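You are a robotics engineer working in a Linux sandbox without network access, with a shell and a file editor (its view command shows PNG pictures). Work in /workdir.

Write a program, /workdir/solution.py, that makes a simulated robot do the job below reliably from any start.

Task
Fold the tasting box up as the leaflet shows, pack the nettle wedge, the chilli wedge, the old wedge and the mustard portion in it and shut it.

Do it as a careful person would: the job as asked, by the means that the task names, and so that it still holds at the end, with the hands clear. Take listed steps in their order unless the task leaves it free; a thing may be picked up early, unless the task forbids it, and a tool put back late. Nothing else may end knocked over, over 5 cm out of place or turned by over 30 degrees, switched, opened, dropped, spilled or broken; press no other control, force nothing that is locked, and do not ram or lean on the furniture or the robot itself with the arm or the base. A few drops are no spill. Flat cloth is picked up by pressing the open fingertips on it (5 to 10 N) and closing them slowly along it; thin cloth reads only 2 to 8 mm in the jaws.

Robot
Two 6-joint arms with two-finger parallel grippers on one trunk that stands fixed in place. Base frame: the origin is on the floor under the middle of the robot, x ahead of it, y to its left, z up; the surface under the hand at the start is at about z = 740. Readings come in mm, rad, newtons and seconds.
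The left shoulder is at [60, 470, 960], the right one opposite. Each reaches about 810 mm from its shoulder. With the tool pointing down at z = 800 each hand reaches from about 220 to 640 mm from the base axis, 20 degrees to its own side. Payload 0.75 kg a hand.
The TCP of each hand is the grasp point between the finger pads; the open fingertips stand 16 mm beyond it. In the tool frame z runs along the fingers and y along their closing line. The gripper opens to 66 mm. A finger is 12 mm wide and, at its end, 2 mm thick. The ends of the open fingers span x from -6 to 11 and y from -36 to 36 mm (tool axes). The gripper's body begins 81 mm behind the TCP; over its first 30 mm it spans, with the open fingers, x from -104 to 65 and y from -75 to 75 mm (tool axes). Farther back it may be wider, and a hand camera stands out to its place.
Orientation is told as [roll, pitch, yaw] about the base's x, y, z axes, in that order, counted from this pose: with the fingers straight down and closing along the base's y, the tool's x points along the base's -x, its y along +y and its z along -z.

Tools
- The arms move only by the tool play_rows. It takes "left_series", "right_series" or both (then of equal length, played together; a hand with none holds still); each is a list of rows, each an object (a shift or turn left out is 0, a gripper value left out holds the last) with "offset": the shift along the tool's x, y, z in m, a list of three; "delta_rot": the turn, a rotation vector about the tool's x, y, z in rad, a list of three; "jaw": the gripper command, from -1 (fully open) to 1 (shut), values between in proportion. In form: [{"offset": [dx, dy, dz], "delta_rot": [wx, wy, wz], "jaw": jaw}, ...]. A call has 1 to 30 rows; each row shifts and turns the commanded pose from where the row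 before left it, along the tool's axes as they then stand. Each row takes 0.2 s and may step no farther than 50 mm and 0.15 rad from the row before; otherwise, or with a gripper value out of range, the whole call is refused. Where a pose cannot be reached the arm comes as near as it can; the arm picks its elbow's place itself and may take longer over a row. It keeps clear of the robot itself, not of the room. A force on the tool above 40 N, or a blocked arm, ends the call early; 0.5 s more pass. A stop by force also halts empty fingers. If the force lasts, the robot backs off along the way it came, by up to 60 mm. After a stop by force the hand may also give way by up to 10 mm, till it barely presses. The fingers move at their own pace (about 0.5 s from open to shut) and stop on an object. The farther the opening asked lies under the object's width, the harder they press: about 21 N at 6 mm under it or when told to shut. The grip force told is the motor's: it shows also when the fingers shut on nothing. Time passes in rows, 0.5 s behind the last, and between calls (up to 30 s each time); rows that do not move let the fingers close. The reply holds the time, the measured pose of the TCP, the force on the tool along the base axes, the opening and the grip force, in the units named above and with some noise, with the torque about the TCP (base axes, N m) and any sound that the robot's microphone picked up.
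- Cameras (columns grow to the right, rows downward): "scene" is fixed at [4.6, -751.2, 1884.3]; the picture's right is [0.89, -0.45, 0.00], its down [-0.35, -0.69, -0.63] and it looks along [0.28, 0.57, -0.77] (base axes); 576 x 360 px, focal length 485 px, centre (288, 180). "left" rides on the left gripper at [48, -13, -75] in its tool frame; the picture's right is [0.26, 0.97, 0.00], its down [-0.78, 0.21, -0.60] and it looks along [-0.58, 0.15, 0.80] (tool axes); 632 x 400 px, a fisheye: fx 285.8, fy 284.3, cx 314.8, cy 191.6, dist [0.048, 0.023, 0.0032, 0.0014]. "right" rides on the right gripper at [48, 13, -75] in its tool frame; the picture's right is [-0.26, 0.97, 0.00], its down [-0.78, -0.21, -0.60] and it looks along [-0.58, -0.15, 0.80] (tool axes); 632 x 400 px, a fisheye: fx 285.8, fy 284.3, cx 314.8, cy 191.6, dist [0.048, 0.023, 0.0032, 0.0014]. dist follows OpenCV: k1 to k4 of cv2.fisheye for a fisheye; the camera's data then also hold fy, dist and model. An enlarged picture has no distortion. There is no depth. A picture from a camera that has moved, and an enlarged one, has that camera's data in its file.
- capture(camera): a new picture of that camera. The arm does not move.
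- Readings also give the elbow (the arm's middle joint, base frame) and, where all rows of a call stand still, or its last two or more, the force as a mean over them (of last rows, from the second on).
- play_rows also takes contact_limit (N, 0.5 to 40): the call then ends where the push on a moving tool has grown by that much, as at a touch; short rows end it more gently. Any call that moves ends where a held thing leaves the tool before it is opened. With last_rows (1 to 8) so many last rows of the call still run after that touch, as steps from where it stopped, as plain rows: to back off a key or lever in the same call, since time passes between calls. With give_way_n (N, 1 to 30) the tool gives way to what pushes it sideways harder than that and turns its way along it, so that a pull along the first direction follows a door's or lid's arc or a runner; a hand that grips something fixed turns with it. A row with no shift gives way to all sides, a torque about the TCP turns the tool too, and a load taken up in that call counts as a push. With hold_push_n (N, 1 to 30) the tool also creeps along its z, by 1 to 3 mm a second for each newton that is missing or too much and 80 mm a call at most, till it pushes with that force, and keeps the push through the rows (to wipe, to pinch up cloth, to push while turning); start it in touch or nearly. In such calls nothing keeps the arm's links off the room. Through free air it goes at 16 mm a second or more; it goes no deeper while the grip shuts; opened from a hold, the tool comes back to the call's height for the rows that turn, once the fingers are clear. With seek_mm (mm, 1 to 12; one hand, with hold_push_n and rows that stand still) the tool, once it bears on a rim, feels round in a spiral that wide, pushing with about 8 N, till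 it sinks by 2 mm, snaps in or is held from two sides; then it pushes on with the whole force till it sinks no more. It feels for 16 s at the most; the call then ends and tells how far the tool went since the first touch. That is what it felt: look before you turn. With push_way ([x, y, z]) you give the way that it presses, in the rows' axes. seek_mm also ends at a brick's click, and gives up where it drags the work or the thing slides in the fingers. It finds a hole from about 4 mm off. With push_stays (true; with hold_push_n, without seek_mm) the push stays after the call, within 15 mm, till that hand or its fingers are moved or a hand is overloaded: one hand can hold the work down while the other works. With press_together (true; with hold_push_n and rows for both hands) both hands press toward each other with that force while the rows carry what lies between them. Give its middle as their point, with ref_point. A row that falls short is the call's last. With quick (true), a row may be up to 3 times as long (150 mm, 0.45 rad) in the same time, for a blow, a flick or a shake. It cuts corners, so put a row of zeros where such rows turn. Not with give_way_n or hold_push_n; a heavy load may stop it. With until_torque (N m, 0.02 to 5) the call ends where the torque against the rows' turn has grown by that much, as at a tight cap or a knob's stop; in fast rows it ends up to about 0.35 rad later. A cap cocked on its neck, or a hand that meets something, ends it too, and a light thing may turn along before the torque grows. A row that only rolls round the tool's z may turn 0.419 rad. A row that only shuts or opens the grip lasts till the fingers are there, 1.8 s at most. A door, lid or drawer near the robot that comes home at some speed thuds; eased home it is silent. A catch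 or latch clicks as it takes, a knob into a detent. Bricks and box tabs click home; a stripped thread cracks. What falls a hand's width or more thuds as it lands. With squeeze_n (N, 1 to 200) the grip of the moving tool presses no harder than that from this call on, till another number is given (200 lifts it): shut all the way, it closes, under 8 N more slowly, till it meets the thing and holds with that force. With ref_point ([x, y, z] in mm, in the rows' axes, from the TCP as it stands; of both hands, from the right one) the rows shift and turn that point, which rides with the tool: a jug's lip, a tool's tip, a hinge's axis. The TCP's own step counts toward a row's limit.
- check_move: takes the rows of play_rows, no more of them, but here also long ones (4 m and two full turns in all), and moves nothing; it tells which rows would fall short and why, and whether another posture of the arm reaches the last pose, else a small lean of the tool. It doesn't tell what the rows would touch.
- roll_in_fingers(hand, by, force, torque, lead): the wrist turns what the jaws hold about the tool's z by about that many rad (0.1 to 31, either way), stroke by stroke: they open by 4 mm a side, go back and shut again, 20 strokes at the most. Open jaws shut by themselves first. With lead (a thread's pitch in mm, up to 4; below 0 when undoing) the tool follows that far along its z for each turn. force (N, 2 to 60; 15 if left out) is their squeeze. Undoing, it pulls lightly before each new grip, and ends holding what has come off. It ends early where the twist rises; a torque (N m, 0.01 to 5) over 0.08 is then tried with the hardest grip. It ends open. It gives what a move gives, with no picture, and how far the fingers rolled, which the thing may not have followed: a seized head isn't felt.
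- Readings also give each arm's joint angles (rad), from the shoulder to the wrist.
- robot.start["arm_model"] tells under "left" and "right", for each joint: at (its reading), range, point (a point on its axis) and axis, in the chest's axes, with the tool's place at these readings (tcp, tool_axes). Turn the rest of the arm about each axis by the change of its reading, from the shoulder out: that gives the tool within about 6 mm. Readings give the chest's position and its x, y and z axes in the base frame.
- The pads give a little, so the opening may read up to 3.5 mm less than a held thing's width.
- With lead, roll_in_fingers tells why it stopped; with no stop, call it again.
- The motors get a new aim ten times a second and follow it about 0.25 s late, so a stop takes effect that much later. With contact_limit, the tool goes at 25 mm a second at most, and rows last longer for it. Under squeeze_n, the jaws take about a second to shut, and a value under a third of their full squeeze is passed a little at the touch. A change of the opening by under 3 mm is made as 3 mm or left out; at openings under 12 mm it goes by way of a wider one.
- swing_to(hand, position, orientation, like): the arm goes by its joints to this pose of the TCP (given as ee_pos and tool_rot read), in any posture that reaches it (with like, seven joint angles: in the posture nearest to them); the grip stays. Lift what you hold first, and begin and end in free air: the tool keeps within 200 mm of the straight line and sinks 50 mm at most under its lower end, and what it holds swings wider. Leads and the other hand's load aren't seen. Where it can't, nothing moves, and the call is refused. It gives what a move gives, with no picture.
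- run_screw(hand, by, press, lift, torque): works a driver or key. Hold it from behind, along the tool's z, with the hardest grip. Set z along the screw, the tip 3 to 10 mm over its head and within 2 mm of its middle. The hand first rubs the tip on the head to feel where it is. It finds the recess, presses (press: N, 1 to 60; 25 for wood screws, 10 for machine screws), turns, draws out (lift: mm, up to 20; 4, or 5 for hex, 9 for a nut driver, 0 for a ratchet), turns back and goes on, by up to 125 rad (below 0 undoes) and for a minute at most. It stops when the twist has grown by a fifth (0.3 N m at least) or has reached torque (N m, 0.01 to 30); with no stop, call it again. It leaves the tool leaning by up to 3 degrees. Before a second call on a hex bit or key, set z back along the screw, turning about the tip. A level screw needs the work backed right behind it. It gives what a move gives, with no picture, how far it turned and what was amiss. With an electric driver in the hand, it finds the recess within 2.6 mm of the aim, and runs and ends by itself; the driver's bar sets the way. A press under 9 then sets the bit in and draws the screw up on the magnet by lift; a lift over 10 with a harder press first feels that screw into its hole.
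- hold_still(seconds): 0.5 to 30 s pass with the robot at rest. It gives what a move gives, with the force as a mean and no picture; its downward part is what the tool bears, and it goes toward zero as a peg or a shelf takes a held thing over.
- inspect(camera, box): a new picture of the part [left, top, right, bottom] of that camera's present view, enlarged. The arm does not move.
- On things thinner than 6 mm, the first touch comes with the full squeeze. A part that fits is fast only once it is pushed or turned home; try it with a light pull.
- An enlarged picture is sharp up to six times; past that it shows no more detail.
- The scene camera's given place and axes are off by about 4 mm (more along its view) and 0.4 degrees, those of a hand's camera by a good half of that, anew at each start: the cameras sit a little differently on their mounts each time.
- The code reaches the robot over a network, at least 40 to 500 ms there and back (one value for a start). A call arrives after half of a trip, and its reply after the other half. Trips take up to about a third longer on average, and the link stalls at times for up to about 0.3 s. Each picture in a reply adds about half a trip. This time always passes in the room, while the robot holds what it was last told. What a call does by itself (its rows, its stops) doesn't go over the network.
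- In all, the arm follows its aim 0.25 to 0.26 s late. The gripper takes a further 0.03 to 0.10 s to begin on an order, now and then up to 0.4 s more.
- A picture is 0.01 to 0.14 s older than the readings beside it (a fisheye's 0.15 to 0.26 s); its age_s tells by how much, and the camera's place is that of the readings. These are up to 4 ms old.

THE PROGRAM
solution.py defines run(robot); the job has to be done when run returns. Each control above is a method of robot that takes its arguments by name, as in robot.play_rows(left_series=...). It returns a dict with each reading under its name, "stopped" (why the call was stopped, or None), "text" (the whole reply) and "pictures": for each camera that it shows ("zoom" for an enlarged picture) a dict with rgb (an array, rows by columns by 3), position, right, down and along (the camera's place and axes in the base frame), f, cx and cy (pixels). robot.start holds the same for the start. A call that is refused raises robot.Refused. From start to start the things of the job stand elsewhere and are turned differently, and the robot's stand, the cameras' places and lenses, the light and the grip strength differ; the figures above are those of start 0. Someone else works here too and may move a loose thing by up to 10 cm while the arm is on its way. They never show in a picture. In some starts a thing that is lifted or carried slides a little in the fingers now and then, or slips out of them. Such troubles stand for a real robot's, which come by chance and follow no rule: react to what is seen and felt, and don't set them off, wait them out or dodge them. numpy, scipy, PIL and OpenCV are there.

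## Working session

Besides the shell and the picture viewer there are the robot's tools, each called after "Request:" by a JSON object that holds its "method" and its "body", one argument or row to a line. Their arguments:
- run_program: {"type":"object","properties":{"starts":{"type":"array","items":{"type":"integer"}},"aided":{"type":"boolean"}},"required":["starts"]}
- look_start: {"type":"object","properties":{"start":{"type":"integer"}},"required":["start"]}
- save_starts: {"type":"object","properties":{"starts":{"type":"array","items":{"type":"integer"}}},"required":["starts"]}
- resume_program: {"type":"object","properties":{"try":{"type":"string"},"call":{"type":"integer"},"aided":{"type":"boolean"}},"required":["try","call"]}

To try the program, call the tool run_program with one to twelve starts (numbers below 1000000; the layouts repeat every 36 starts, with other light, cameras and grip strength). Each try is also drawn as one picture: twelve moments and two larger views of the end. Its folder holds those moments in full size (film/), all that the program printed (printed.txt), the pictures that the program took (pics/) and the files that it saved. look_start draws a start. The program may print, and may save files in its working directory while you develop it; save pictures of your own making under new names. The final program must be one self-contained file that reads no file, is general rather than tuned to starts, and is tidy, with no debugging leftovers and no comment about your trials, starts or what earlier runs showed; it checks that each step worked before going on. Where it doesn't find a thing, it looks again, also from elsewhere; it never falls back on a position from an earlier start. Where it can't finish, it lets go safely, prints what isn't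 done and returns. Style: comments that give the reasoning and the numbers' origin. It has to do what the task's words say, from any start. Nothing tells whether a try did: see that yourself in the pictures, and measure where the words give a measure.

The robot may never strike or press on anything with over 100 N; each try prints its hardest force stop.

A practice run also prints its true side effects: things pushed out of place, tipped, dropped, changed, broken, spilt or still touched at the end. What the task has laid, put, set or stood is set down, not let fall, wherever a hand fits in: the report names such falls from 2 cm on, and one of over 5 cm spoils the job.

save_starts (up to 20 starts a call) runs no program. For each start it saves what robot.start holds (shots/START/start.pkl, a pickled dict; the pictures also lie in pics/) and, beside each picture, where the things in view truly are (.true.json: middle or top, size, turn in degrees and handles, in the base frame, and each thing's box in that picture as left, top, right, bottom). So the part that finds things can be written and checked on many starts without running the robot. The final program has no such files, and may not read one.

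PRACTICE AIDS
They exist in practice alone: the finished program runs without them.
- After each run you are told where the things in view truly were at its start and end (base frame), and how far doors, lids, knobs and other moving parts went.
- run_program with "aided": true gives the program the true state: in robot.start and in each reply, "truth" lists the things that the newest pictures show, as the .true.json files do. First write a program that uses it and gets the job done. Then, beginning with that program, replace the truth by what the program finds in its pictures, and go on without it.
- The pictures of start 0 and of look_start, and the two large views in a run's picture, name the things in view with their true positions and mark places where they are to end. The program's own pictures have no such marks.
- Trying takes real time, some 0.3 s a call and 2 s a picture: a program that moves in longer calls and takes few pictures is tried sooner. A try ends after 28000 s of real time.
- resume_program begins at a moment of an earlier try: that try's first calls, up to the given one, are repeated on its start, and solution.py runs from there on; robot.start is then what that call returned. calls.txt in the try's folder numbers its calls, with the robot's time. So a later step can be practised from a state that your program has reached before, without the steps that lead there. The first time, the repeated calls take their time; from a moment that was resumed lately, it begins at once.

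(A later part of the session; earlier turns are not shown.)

Request:
{"method": "run_program", "body": {
  "starts": [91,20,64,72,78,73],
  "aided": true
}}

```text
start 91: the program ran to its end; ended at 613 s after 304 calls; force stops 0; side effects: none; picture: runs/109_start91/film.png
truly, at the start (base frame, mm): tasting box middle [412.0, -79.0, 741.0], turned -177.0 degrees; nettle wedge middle [682.0, 226.0, 752.0], turned -159.0 degrees; tasting box inside top [412.0, -81.0, 743.0], turned -177.0 degrees; chilli wedge middle [482.0, 326.0, 752.0], turned -71.0 degrees; old wedge middle [643.0, -499.0, 752.0], turned 60.0 degrees; mustard portion middle [409.0, -524.0, 752.0], turned 114.0 degrees; tasting box right back ear middle [301.0, -208.0, 741.0], turned to 0.0 degrees (shut 90.0, open 0.0); tasting box back wall middle [419.0, -202.0, 741.0], turned to -0.0 degrees (shut 90.0, open 0.0); tasting box inner wall middle [401.0, 103.0, 741.0], turned to -0.0 degrees (shut 90.0, open 0.0); tasting box wall top middle [403.0, 74.0, 741.0], turned to -0.0 degrees (shut 90.0, open 0.0); tasting box right front ear middle [287.0, 36.0, 741.0], turned to -0.0 degrees (shut 90.0, open 0.0); tasting box front wall middle [405.0, 44.0, 741.0], turned to -0.0 degrees (shut 90.0, open 0.0); tasting box right side middle [294.0, -86.0, 741.0], turned to -0.0 degrees (shut 90.0, open 0.0); tasting box right lid wing middle [319.0, -330.0, 741.0], turned to 0.0 degrees (shut 90.0, open 0.0); tasting box lid middle [426.0, -320.0, 741.0], turned to 0.0 degrees (shut 90.0, open 0.0); tasting box left back ear middle [537.0, -194.0, 741.0], turned to 0.0 degrees (shut 90.0, open 0.0)
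truly, at the end (base frame, mm): tasting box middle [390.0, 143.0, 742.0], turned 179.0 degrees; nettle wedge middle [574.0, 471.0, 752.0], turned 177.0 degrees; tasting box inside top [390.0, 141.0, 743.0], turned 179.0 degrees; chilli wedge middle [478.0, 369.0, 752.0], turned -1.0 degrees; old wedge middle [643.0, -499.0, 752.0], turned 60.0 degrees; mustard portion middle [409.0, -524.0, 752.0], turned 114.0 degrees; tasting box lid flap middle [386.0, -211.0, 747.0], turned to 15.6 degrees (shut 90.0, open 0.0); tasting box back wall middle [389.0, 20.0, 742.0], turned to -0.0 degrees (shut 90.0, open 0.0); tasting box right back ear middle [272.0, 22.0, 749.0], turned to 0.0 degrees (shut 90.0, open 0.0); tasting box right side middle [273.0, 145.0, 749.0], turned to 16.3 degrees (shut 90.0, open 0.0); tasting box lid middle [387.0, -98.0, 741.0], turned to 0.0 degrees (shut 90.0, open 0.0); tasting box right lid wing middle [280.0, -100.0, 748.0], turned to 17.5 degrees (shut 90.0, open 0.0); tasting box left back ear middle [507.0, 19.0, 742.0], turned to 0.0 degrees (shut 90.0, open 0.0); tasting box left side middle [508.0, 142.0, 742.0], turned to 0.0 degrees (shut 90.0, open 0.0); tasting box left lid wing middle [494.0, -103.0, 747.0], turned to 15.6 degrees (shut 90.0, open 0.0); tasting box front wall middle [392.0, 266.0, 742.0], turned to 0.0 degrees (shut 90.0, open 0.0)
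truly, parts that move: tasting box right back ear turns from 90 (shut) to 0 (open) degrees: 0 at the start, 0 to 0 on the way, 0 at the end; tasting box back wall turns from 90 (shut) to 0 (open) degrees: -0 at the start, -0.1 to -0 on the way, -0 at the end; tasting box inner wall turns from 90 (shut) to 0 (open) degrees: -0 at the start, -0 to 0.1 on the way, 0.1 at the end; tasting box wall top turns from 90 (shut) to 0 (open) degrees: -0 at the start, -0.1 to 0.1 on the way, -0.1 at the end; tasting box right front ear turns from 90 (shut) to 0 (open) degrees: -0 at the start, -0 to -0 on the way, 0 at the end; tasting box front wall turns from 90 (shut) to 0 (open) degrees: -0 at the start, -0 to -0 on the way, 0 at the end; tasting box right side turns from 90 (shut) to 0 (open) degrees: -0 at the start, -0 to 40.4 on the way, 16.3 at the end; tasting box right lid wing turns from 90 (shut) to 0 (open) degrees: 0 at the start, -0.1 to 40.7 on the way, 17.5 at the end
RES ['n', -2, 25, 15, 11, 14]

start 20: the program ran to its end; ended at 631 s after 317 calls; force stops 0; side effects: none; picture: runs/109_start20/film.png
truly, at the start (base frame, mm): tasting box middle [452.0, 59.0, 741.0], turned -175.0 degrees; nettle wedge middle [487.0, 437.0, 752.0], turned -114.0 degrees; tasting box inside top [452.0, 57.0, 743.0], turned -175.0 degrees; chilli wedge middle [728.0, 390.0, 752.0], turned 87.0 degrees; old wedge middle [590.0, -376.0, 752.0], turned 6.0 degrees; mustard portion middle [294.0, -316.0, 752.0], turned 75.0 degrees; tasting box right front ear middle [324.0, 171.0, 741.0], turned to -0.0 degrees (shut 90.0, open 0.0); tasting box front wall middle [441.0, 182.0, 741.0], turned to -0.0 degrees (shut 90.0, open 0.0); tasting box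 wall top middle [438.0, 211.0, 741.0], turned to -0.0 degrees (shut 90.0, open 0.0); tasting box inner wall middle [436.0, 241.0, 741.0], turned to -0.0 degrees (shut 90.0, open 0.0); tasting box right lid wing middle [366.0, -195.0, 741.0], turned to 0.0 degrees (shut 90.0, open 0.0); tasting box right back ear middle [345.0, -74.0, 741.0], turned to 0.0 degrees (shut 90.0, open 0.0); tasting box right side middle [334.0, 48.0, 741.0], turned to 0.0 degrees (shut 90.0, open 0.0); tasting box lid middle [473.0, -182.0, 741.0], turned to 0.0 degrees (shut 90.0, open 0.0); tasting box left front ear middle [559.0, 191.0, 741.0], turned to -0.0 degrees (shut 90.0, open 0.0); tasting box back wall middle [463.0, -64.0, 741.0], turned to -0.0 degrees (shut 90.0, open 0.0)
truly, at the end (base frame, mm): tasting box middle [416.0, 151.0, 742.0], turned 177.0 degrees; nettle wedge middle [487.0, 437.0, 752.0], turned -114.0 degrees; tasting box inside top [416.0, 149.0, 743.0], turned 177.0 degrees; chilli wedge middle [602.0, 423.0, 752.0], turned 62.0 degrees; old wedge middle [590.0, -376.0, 752.0], turned 6.0 degrees; mustard portion middle [355.0, -388.0, 752.0], turned 75.0 degrees; tasting box lid flap middle [395.0, -203.0, 747.0], turned to 15.7 degrees (shut 90.0, open 0.0); tasting box back wall middle [409.0, 28.0, 742.0], turned to -0.0 degrees (shut 90.0, open 0.0); tasting box right back ear middle [292.0, 35.0, 748.0], turned to 0.0 degrees (shut 90.0, open 0.0); tasting box right side middle [299.0, 157.0, 748.0], turned to 14.7 degrees (shut 90.0, open 0.0); tasting box lid middle [402.0, -90.0, 741.0], turned to 0.0 degrees (shut 90.0, open 0.0); tasting box right lid wing middle [295.0, -88.0, 747.0], turned to 15.2 degrees (shut 90.0, open 0.0); tasting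 box left back ear middle [526.0, 22.0, 742.0], turned to 0.0 degrees (shut 90.0, open 0.0); tasting box left side middle [534.0, 144.0, 742.0], turned to 0.0 degrees (shut 90.0, open 0.0); tasting box left lid wing middle [509.0, -100.0, 746.0], turned to 11.3 degrees (shut 90.0, open 0.0); tasting box front wall middle [423.0, 274.0, 741.0], turned to -0.0 degrees (shut 90.0, open 0.0)
truly, parts that move: tasting box right front ear turns from 90 (shut) to 0 (open) degrees: -0 at the start, -0 to -0 on the way, 0 at the end; tasting box front wall turns from 90 (shut) to 0 (open) degrees: -0 at the start, -0 to -0 on the way, -0 at the end; tasting box wall top turns from 90 (shut) to 0 (open) degrees: -0 at the start, -0 to 0.1 on the way, 0 at the end; tasting box inner wall turns from 90 (shut) to 0 (open) degrees: -0 at the start, -0 to -0 on the way, 0 at the end; tasting box right lid wing turns from 90 (shut) to 0 (open) degrees: 0 at the start, 0 to 40 on the way, 15.2 at the end; tasting box right back ear turns from 90 (shut) to 0 (open) degrees: 0 at the start, 0 to 0 on the way, 0 at the end; tasting box right side turns from 90 (shut) to 0 (open) degrees: 0 at the start, 0 to 38.7 on the way, 14.7 at the end; tasting box lid turns from 90 (shut) to 0 (open) degrees: 0 at the start, 0 to 0.1 on the way, 0 at the end
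RES ['c', 'c', 0, 16, 10, 10, 16]

start 64: the program ran to its end; ended at 586 s after 289 calls; force stops 0; side effects: none; picture: runs/109_start64/film.png
truly, at the start (base frame, mm): tasting box middle [442.0, 73.0, 741.0], turned 165.0 degrees; nettle wedge middle [547.0, 342.0, 752.0], turned -67.0 degrees; tasting box inside top [442.0, 71.0, 743.0], turned 165.0 degrees; chilli wedge middle [399.0, 474.0, 752.0], turned -75.0 degrees; old wedge middle [570.0, -259.0, 752.0], turned 139.0 degrees; mustard portion middle [597.0, -463.0, 752.0], turned 82.0 degrees; tasting box lid middle [378.0, -160.0, 741.0], turned to 0.0 degrees (shut 90.0, open 0.0); tasting box left lid wing middle [481.0, -192.0, 741.0], turned to 0.0 degrees (shut 90.0, open 0.0); tasting box back wall middle [409.0, -46.0, 741.0], turned to -0.0 degrees (shut 90.0, open 0.0); tasting box right lid wing middle [273.0, -134.0, 741.0], turned to 0.0 degrees (shut 90.0, open 0.0); tasting box lid flap middle [347.0, -269.0, 741.0], turned to 0.0 degrees (shut 90.0, open 0.0); tasting box left back ear middle [523.0, -77.0, 741.0], turned to 0.0 degrees (shut 90.0, open 0.0); tasting box right back ear middle [296.0, -14.0, 741.0], turned to 0.0 degrees (shut 90.0, open 0.0); tasting box right side middle [328.0, 104.0, 741.0], turned to 0.0 degrees (shut 90.0, open 0.0); tasting box right front ear middle [361.0, 223.0, 741.0], turned to -0.0 degrees (shut 90.0, open 0.0); tasting box front wall middle [475.0, 192.0, 741.0], turned to -0.0 degrees (shut 90.0, open 0.0)
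truly, at the end (base frame, mm): tasting box middle [406.0, 146.0, 742.0], turned 179.0 degrees; nettle wedge middle [547.0, 342.0, 752.0], turned -67.0 degrees; tasting box inside top [406.0, 145.0, 743.0], turned 179.0 degrees; chilli wedge middle [399.0, 474.0, 752.0], turned -75.0 degrees; old wedge middle [499.0, -393.0, 752.0], turned -180.0 degrees; mustard portion middle [597.0, -463.0, 752.0], turned 82.0 degrees; tasting box lid flap middle [397.0, -207.0, 747.0], turned to 15.5 degrees (shut 90.0, open 0.0); tasting box back wall middle [403.0, 23.0, 742.0], turned to -0.0 degrees (shut 90.0, open 0.0); tasting box right back ear middle [286.0, 27.0, 748.0], turned to 0.0 degrees (shut 90.0, open 0.0); tasting box right side middle [289.0, 149.0, 748.0], turned to 14.6 degrees (shut 90.0, open 0.0); tasting box lid middle [400.0, -95.0, 741.0], turned to 0.0 degrees (shut 90.0, open 0.0); tasting box right lid wing middle [292.0, -95.0, 747.0], turned to 15.6 degrees (shut 90.0, open 0.0); tasting box left back ear middle [521.0, 21.0, 742.0], turned to 0.0 degrees (shut 90.0, open 0.0); tasting box left side middle [524.0, 143.0, 742.0], turned to 0.1 degrees (shut 90.0, open 0.0); tasting box left lid wing middle [507.0, -101.0, 747.0], turned to 14.7 degrees (shut 90.0, open 0.0); tasting box front wall middle [409.0, 270.0, 742.0], turned to 0.0 degrees (shut 90.0, open 0.0)
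truly, parts that move: tasting box lid turns from 90 (shut) to 0 (open) degrees: 0 at the start, 0 to 0.1 on the way, 0 at the end; tasting box left lid wing turns from 90 (shut) to 0 (open) degrees: 0 at the start, 0 to 39.7 on the way, 14.7 at the end; tasting box back wall turns from 90 (shut) to 0 (open) degrees: -0 at the start, -0.1 to -0 on the way, -0 at the end; tasting box right lid wing turns from 90 (shut) to 0 (open) degrees: 0 at the start, 0 to 38.7 on the way, 15.6 at the end; tasting box lid flap turns from 90 (shut) to 0 (open) degrees: 0 at the start, 0 to 37.2 on the way, 15.5 at the end; tasting box left back ear turns from 90 (shut) to 0 (open) degrees: 0 at the start, 0 to 0 on the way, 0 at the end; tasting box right back ear turns from 90 (shut) to 0 (open) degrees: 0 at the start, 0 to 0 on the way, 0 at the end; tasting box right side turns from 90 (shut) to 0 (open) degrees: 0 at the start, 0 to 38.2 on the way, 14.6 at the end
RES [1, 15, 14, 14, 15]

start 72: the program ran to its end; ended at 624 s after 292 calls; force stops 0; side effects: none; picture: runs/109_start72/film.png
truly, at the start (base frame, mm): tasting box middle [350.0, 127.0, 741.0], turned -164.0 degrees; nettle wedge middle [540.0, 333.0, 752.0], turned -100.0 degrees; tasting box inside top [351.0, 126.0, 743.0], turned -164.0 degrees; chilli wedge middle [288.0, 472.0, 752.0], turned -60.0 degrees; old wedge middle [565.0, -279.0, 752.0], turned -172.0 degrees; mustard portion middle [281.0, -340.0, 752.0], turned -65.0 degrees; tasting box front wall middle [315.0, 246.0, 741.0], turned to -0.0 degrees (shut 90.0, open 0.0); tasting box right back ear middle [272.0, -24.0, 741.0], turned to 0.0 degrees (shut 90.0, open 0.0); tasting box wall top middle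 [307.0, 274.0, 741.0], turned to -0.0 degrees (shut 90.0, open 0.0); tasting box left front ear middle [429.0, 278.0, 741.0], turned to -0.0 degrees (shut 90.0, open 0.0); tasting box left side middle [464.0, 161.0, 741.0], turned to 0.0 degrees (shut 90.0, open 0.0); tasting box inner wall middle [299.0, 302.0, 741.0], turned to 0.0 degrees (shut 90.0, open 0.0); tasting box right lid wing middle [316.0, -138.0, 741.0], turned to 0.0 degrees (shut 90.0, open 0.0); tasting box back wall middle [385.0, 9.0, 741.0], turned to -0.0 degrees (shut 90.0, open 0.0); tasting box right side middle [237.0, 94.0, 741.0], turned to 0.0 degrees (shut 90.0, open 0.0); tasting box right front ear middle [202.0, 211.0, 741.0], turned to -0.0 degrees (shut 90.0, open 0.0)
truly, at the end (base frame, mm): tasting box middle [406.0, 142.0, 742.0], turned 178.0 degrees; nettle wedge middle [540.0, 336.0, 752.0], turned -101.0 degrees; tasting box inside top [406.0, 140.0, 743.0], turned 178.0 degrees; chilli wedge middle [288.0, 472.0, 752.0], turned -60.0 degrees; old wedge middle [561.0, -371.0, 752.0], turned -180.0 degrees; mustard portion middle [281.0, -340.0, 752.0], turned -65.0 degrees; tasting box lid flap middle [393.0, -212.0, 747.0], turned to 15.3 degrees (shut 90.0, open 0.0); tasting box back wall middle [401.0, 19.0, 742.0], turned to -0.0 degrees (shut 90.0, open 0.0); tasting box right back ear middle [284.0, 24.0, 748.0], turned to 0.0 degrees (shut 90.0, open 0.0); tasting box right side middle [289.0, 146.0, 748.0], turned to 14.3 degrees (shut 90.0, open 0.0); tasting box lid middle [397.0, -99.0, 741.0], turned to 0.0 degrees (shut 90.0, open 0.0); tasting box left back ear middle [519.0, 15.0, 745.0], turned to 0.0 degrees (shut 90.0, open 0.0); tasting box right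 lid wing middle [290.0, -99.0, 747.0], turned to 15.7 degrees (shut 90.0, open 0.0); tasting box left side middle [524.0, 138.0, 745.0], turned to 7.7 degrees (shut 90.0, open 0.0); tasting box left lid wing middle [504.0, -107.0, 746.0], turned to 11.3 degrees (shut 90.0, open 0.0); tasting box front wall middle [410.0, 265.0, 742.0], turned to 0.0 degrees (shut 90.0, open 0.0)
truly, parts that move: tasting box front wall turns from 90 (shut) to 0 (open) degrees: -0 at the start, -0 to -0 on the way, 0 at the end; tasting box right back ear turns from 90 (shut) to 0 (open) degrees: 0 at the start, 0 to 0 on the way, 0 at the end; tasting box wall top turns from 90 (shut) to 0 (open) degrees: -0 at the start, -0 to 0.1 on the way, 0 at the end; tasting box left front ear turns from 90 (shut) to 0 (open) degrees: -0 at the start, -0.2 to -0 on the way, -0.2 at the end; tasting box left side turns from 90 (shut) to 0 (open) degrees: 0 at the start, 0 to 12.6 on the way, 7.7 at the end; tasting box inner wall turns from 90 (shut) to 0 (open) degrees: 0 at the start, 0 to 0 on the way, 0 at the end; tasting box right lid wing turns from 90 (shut) to 0 (open) degrees: 0 at the start, 0 to 38.3 on the way, 15.7 at the end; tasting box back wall turns from 90 (shut) to 0 (open) degrees: -0 at the start, -0.1 to -0 on the way, -0 at the end
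RES [8, 17, 12, 16, 15]

start 78: the program ran to its end; ended at 613 s after 286 calls; force stops 0; side effects: none; picture: runs/109_start78/film.png
truly, at the start (base frame, mm): tasting box middle [422.0, -38.0, 741.0], turned 146.0 degrees; nettle wedge middle [486.0, 274.0, 752.0], turned 7.0 degrees; tasting box inside top [421.0, -39.0, 743.0], turned 146.0 degrees; chilli wedge middle [300.0, 385.0, 752.0], turned -33.0 degrees; old wedge middle [345.0, -456.0, 752.0], turned 77.0 degrees; mustard portion middle [485.0, -396.0, 752.0], turned -85.0 degrees; tasting box left lid wing middle [374.0, -301.0, 741.0], turned to 0.0 degrees (shut 90.0, open 0.0); tasting box left back ear middle [451.0, -205.0, 741.0], turned to 0.0 degrees (shut 90.0, open 0.0); tasting box right side middle [325.0, 29.0, 741.0], turned to 0.0 degrees (shut 90.0, open 0.0); tasting box right front ear middle [394.0, 130.0, 741.0], turned to -0.0 degrees (shut 90.0, open 0.0); tasting box lid middle [287.0, -237.0, 741.0], turned to 0.0 degrees (shut 90.0, open 0.0); tasting box front wall middle [492.0, 64.0, 741.0], turned to -0.0 degrees (shut 90.0, open 0.0); tasting box back wall middle [353.0, -140.0, 741.0], turned to -0.0 degrees (shut 90.0, open 0.0); tasting box wall top middle [508.0, 89.0, 741.0], turned to -0.0 degrees (shut 90.0, open 0.0); tasting box right back ear middle [256.0, -73.0, 741.0], turned to 0.0 degrees (shut 90.0, open 0.0); tasting box left side middle [520.0, -104.0, 741.0], turned to 0.0 degrees (shut 90.0, open 0.0)
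truly, at the end (base frame, mm): tasting box middle [401.0, 149.0, 742.0], turned 180.0 degrees; nettle wedge middle [479.0, 372.0, 752.0], turned 0.0 degrees; tasting box inside top [401.0, 147.0, 743.0], turned 180.0 degrees; chilli wedge middle [297.0, 392.0, 752.0], turned -37.0 degrees; old wedge middle [345.0, -456.0, 752.0], turned 77.0 degrees; mustard portion middle [485.0, -396.0, 752.0], turned -85.0 degrees; tasting box lid flap middle [399.0, -205.0, 747.0], turned to 15.6 degrees (shut 90.0, open 0.0); tasting box back wall middle [400.0, 25.0, 742.0], turned to -0.0 degrees (shut 90.0, open 0.0); tasting box right back ear middle [283.0, 27.0, 748.0], turned to 0.0 degrees (shut 90.0, open 0.0); tasting box right side middle [284.0, 149.0, 748.0], turned to 14.7 degrees (shut 90.0, open 0.0); tasting box lid middle [400.0, -93.0, 741.0], turned to 0.0 degrees (shut 90.0, open 0.0); tasting box left back ear middle [517.0, 25.0, 748.0], turned to 0.0 degrees (shut 90.0, open 0.0); tasting box right lid wing middle [293.0, -96.0, 747.0], turned to 15.4 degrees (shut 90.0, open 0.0); tasting box left side middle [518.0, 148.0, 748.0], turned to 14.9 degrees (shut 90.0, open 0.0); tasting box left lid wing middle [508.0, -97.0, 742.0], turned to 0.6 degrees (shut 90.0, open 0.0); tasting box front wall middle [402.0, 272.0, 742.0], turned to 0.0 degrees (shut 90.0, open 0.0)
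truly, parts that move: tasting box left lid wing turns from 90 (shut) to 0 (open) degrees: 0 at the start, 0 to 13.7 on the way, 0.6 at the end; tasting box left back ear turns from 90 (shut) to 0 (open) degrees: 0 at the start, 0 to 0 on the way, 0 at the end; tasting box right side turns from 90 (shut) to 0 (open) degrees: 0 at the start, 0 to 37.5 on the way, 14.7 at the end; tasting box right front ear turns from 90 (shut) to 0 (open) degrees: -0 at the start, -0 to -0 on the way, 0 at the end; tasting box lid turns from 90 (shut) to 0 (open) degrees: 0 at the start, 0 to 0.1 on the way, 0 at the end; tasting box front wall turns from 90 (shut) to 0 (open) degrees: -0 at the start, -0 to 0.1 on the way, 0 at the end; tasting box back wall turns from 90 (shut) to 0 (open) degrees: -0 at the start, -0.1 to -0 on the way, -0 at the end; tasting box wall top turns from 90 (shut) to 0 (open) degrees: -0 at the start, -0.1 to -0 on the way, -0.1 at the end
RES [15, 17, 1, 16, 16]

start 73: the program ran to its end; ended at 733 s after 316 calls; force stops 0; side effects: none; picture: runs/109_start73/film.png
truly, at the start (base frame, mm): tasting box middle [382.0, -10.0, 741.0], turned 145.0 degrees; nettle wedge middle [583.0, 299.0, 752.0], turned 155.0 degrees; tasting box inside top [381.0, -12.0, 743.0], turned 145.0 degrees; chilli wedge middle [424.0, 317.0, 752.0], turned 64.0 degrees; old wedge middle [571.0, -379.0, 752.0], turned 147.0 degrees; mustard portion middle [407.0, -346.0, 752.0], turned 40.0 degrees; tasting box back wall middle [311.0, -111.0, 741.0], turned to -0.0 degrees (shut 90.0, open 0.0); tasting box left back ear middle [408.0, -178.0, 741.0], turned to 0.0 degrees (shut 90.0, open 0.0); tasting box lid middle [243.0, -207.0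, 741.0], turned to 0.0 degrees (shut 90.0, open 0.0); tasting box right side middle [286.0, 58.0, 741.0], turned to 0.0 degrees (shut 90.0, open 0.0); tasting box left lid wing middle [329.0, -272.0, 741.0], turned to 0.0 degrees (shut 90.0, open 0.0); tasting box right back ear middle [215.0, -42.0, 741.0], turned to 0.0 degrees (shut 90.0, open 0.0); tasting box left side middle [479.0, -78.0, 741.0], turned to 0.0 degrees (shut 90.0, open 0.0); tasting box right front ear middle [356.0, 158.0, 741.0], turned to -0.0 degrees (shut 90.0, open 0.0); tasting box right lid wing middle [153.0, -148.0, 741.0], turned to 0.0 degrees (shut 90.0, open 0.0); tasting box front wall middle [453.0, 91.0, 741.0], turned to -0.0 degrees (shut 90.0, open 0.0)
truly, at the end (base frame, mm): tasting box middle [403.0, 149.0, 742.0], turned 179.0 degrees; nettle wedge middle [586.0, 301.0, 752.0], turned 155.0 degrees; tasting box inside top [403.0, 148.0, 743.0], turned 179.0 degrees; chilli wedge middle [437.0, 378.0, 752.0], turned 11.0 degrees; old wedge middle [571.0, -379.0, 752.0], turned 147.0 degrees; mustard portion middle [410.0, -409.0, 752.0], turned 40.0 degrees; tasting box lid flap middle [399.0, -204.0, 748.0], turned to 16.1 degrees (shut 90.0, open 0.0); tasting box back wall middle [402.0, 26.0, 742.0], turned to -0.0 degrees (shut 90.0, open 0.0); tasting box right back ear middle [285.0, 28.0, 748.0], turned to 0.0 degrees (shut 90.0, open 0.0); tasting box right side middle [286.0, 151.0, 748.0], turned to 15.2 degrees (shut 90.0, open 0.0); tasting box lid middle [400.0, -92.0, 741.0], turned to 0.0 degrees (shut 90.0, open 0.0); tasting box left back ear middle [519.0, 26.0, 748.0], turned to 0.0 degrees (shut 90.0, open 0.0); tasting box right lid wing middle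 [293.0, -94.0, 747.0], turned to 15.4 degrees (shut 90.0, open 0.0); tasting box left side middle [520.0, 148.0, 748.0], turned to 15.0 degrees (shut 90.0, open 0.0); tasting box left lid wing middle [508.0, -97.0, 746.0], turned to 13.8 degrees (shut 90.0, open 0.0); tasting box front wall middle [404.0, 273.0, 741.0], turned to -0.0 degrees (shut 90.0, open 0.0)
truly, parts that move: tasting box back wall turns from 90 (shut) to 0 (open) degrees: -0 at the start, -0.1 to 0.1 on the way, -0 at the end; tasting box left back ear turns from 90 (shut) to 0 (open) degrees: 0 at the start, 0 to 0 on the way, 0 at the end; tasting box lid turns from 90 (shut) to 0 (open) degrees: 0 at the start, 0 to 0.1 on the way, 0 at the end; tasting box right side turns from 90 (shut) to 0 (open) degrees: 0 at the start, 0 to 39.9 on the way, 15.2 at the end; tasting box left lid wing turns from 90 (shut) to 0 (open) degrees: 0 at the start, 0 to 36.7 on the way, 13.8 at the end; tasting box right back ear turns from 90 (shut) to 0 (open) degrees: 0 at the start, 0 to 0 on the way, 0 at the end; tasting box left side turns from 90 (shut) to 0 (open) degrees: 0 at the start, 0 to 39.7 on the way, 15 at the end; tasting box right front ear turns from 90 (shut) to 0 (open) degrees: -0 at the start, -0 to 0.1 on the way, 0.1 at the end
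RES [16, 17, 14, 15, 16]
```

```bash
cd /workdir; ls runs | tail -15; wc -l dev/src/*; cat runs/109_start91/log.txt | cut -c1-220 | head -120
```

```text
102_start98
102_start99
103_start64
103_start95
104_start95
105_start95
106_start95
107_start95
108_start95
109_start20
109_start64
109_start72
109_start73
109_start78
109_start91
    94 dev/src/10_base.py
   152 dev/src/20_arm.py
    78 dev/src/30_vision.py
    98 dev/src/35_box.py
   229 dev/src/40_blank.py
   126 dev/src/45_items.py
   273 dev/src/50_robot.py
   541 dev/src/60_fold.py
   376 dev/src/65_pack.py
   187 dev/src/70_job.py
    23 dev/src/80_run.py
   156 dev/src/90_dev.py
  2333 total
cal 20 [14. 15. 28. 22. 19. 28. 21. 20. 16. 13. 19. 22. 16. 22. 18. 18. 30. 23. 25. 17.] [array([ 0.7, -0.5,  0.2, -2.2,  0.2,  1.3,  4.1,  1.8, -1.1,  0. ,  0.2,  0.2,  0.2, -0.8,  4. ,  0.1,  0.1,  0.1]), array([ 0.1, 
cal 20 [15. 15. 28. 21. 20. 27. 20. 19. 16. 13. 19. 23. 16. 23. 18. 18. 30. 22. 25. 18.] [array([ 0.7, -0.5,  0.2, -2.2,  0.2,  1.3,  4.2,  1.8, -1.1,  0. ,  0.2,  0.2,  0.2, -0.8,  4. ,  0.1,  0.1,  0.1]), array([ 0.1, 
   look nettle wedge [672.5 225.5] [(0.62, 'net', [676.0, 224.0, 200.0])]
   look chilli wedge [486.5 317. ] [(0.79, 'chi', [488.0, 318.0, 290.0])]
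   look chilli wedge [488.  317.5] [(0.8, 'chi', [488.0, 317.0, 288.0])]
   grip 32.0 g4.7 tip [483.9 326.1 745. ] true [480.0, 325.0, 752.0] y-71.0 t0
   carried 32.0 tip [481.9 370.2 781.8] true [478.0, 369.0, 789.0] y-2.0 t0
   put tip [482.2 370.1 839.5] true [478.0, 369.0, 752.0] y-1.0 t0
   look chilli wedge [490. 370.] [(0.75, 'chi', [492.0, 370.0, -2.0])]
   look old wedge [ 653.5 -486.5] [(0.71, 'old', [653.0, -488.0, 61.0])]
   look mustard portion [ 414.5 -521.5] [(0.85, 'mus', [414.0, -522.0, 0.0])]
SEE 124 [409.3  31.4   0.1] n317  box [406.0, 30.0, 742.0] 0 t0 
SEE 133 [406.3  55.4  -0.7] n333  box [403.0, 54.0, 742.0] -1 t0 
SEE 142 [405.3  58.9  -0.5] n294  box [403.0, 57.0, 742.0] 0 t0 
CHECKPOINT prep call 142
   look nettle wedge [676.5 224.5] [(0.48, 'net', [675.0, 224.0, 202.0])]
   grip 34.7 g3.9 tip [684.6 228.1 745.9] true [679.0, 227.0, 752.0] y-164.0 t0
   carried 34.3 tip [578.5 470.6 783.9] true [574.0, 469.0, 790.0] y175.0 t1
   put tip [579.  471.  840.4] true [574.0, 471.0, 752.0] y177.0 t0
   look nettle wedge [570. 470.] [(0.66, 'net', [566.0, 472.0, 178.0])]
  edge: in(-11.5,5.1) out(54.2,0.3) g2 F[-4.8  0.  -4.4] 
  top 30: in(-11.1,3.2) out(23.8,22.3) g0 F[  3.6  -6.9 -29.6] 
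  back: in(-10.8,2.9) out(31.0,10.6) g4 F[ 12.   -7.  -19.1] 
SEE 187 [404.6  59.2   0.5] n277 fS=-2(0) box [401.0, 57.0, 742.0] 1 t0 
  edge: in(-13.7,3.2) out(52.0,-1.3) g1 F[-3.5  0.6 -2.2] 
  top 30: in(-9.3,3.9) out(40.2,33.5) g10 F[ -9.5   2.1 -25.2] nS=40
  back: in(0.5,3.1) out(49.7,13.8) g13 F[ -3.6   3.2 -14.5] nS=16
SEE 210 [405.8  59.4   0.2] n287 fS=-1(0) nS=25(16) box [402.0, 57.0, 742.0] 0 t0 nS
SEE 219 [398.8 131.   -0.7] n298 fS=-1(0) nS=20(16) box [394.0, 129.0, 742.0] 0 t0 n
SEE 228 [394.2 144.9  -0.5] n306 fS=-0(0) nS=21(16) box [389.0, 143.0, 742.0] 0 t0 n
  edge: in(-10.7,3.2) out(45.8,-0.9) g1 F[-5.6 -0.5 -3. ] nS=16
  top 30: in(-8.8,3.9) out(34.8,29.1) g9 F[ -6.8   1.6 -25.7] nS=16 fW=39
  back: in(2.6,3.2) out(42.6,12.1) g5 F[-6.2 -3.  -6.9] nS=16 fW=16
SEE 254 [394.9 144.9  -1. ] n305 fS=-1(0) nS=20(16) fW=15(16) box [390.0, 143.0, 742.0] -1 t0 
  edge: in(-12.8,2.6) out(44.0,-1.5) g3 F[-3.5 -0.2 -1.6] nS=16
  top 30: in(-7.2,3.2) out(34.3,28.1) g10 F[-10.   -1.5 -23.9] nS=16 nW=41
  back: in(1.1,2.7) out(42.2,12.0) g11 F[ -3.6  -2.8 -14. ] nS=16 nW=18
SEE 277 [394.6 144.4  -0.8] n307 fS=-1(0) nS=18(16) fW=15(16) nW=11(18) box [390.0, 143.0, 742.0] -1 t0 
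  edge: in(-11.3,3.6) out(44.3,-0.4) g3 F[-4.7  0.4 -3.8] nW=18
  top 30: in(-2.7,3.3) out(35.9,26.7) g10 F[-11.1   1.3 -23.6] nW=18 FL=37
  back: in(1.6,2.9) out(42.3,12.0) g10 F[ -3.3   1.8 -13.3] nW=18 FL=16
SEE 304 [395.3 144.5  -0.9] n305 fS=-1(0) nS=19(16) fW=14(16) nW=9(18) FL=14(16) box [390.0, 143.0, 742.0] -1 t0 
                                                                                                                                                                                                        
RES ['n', -2, 25, 15, 11, 14]
```

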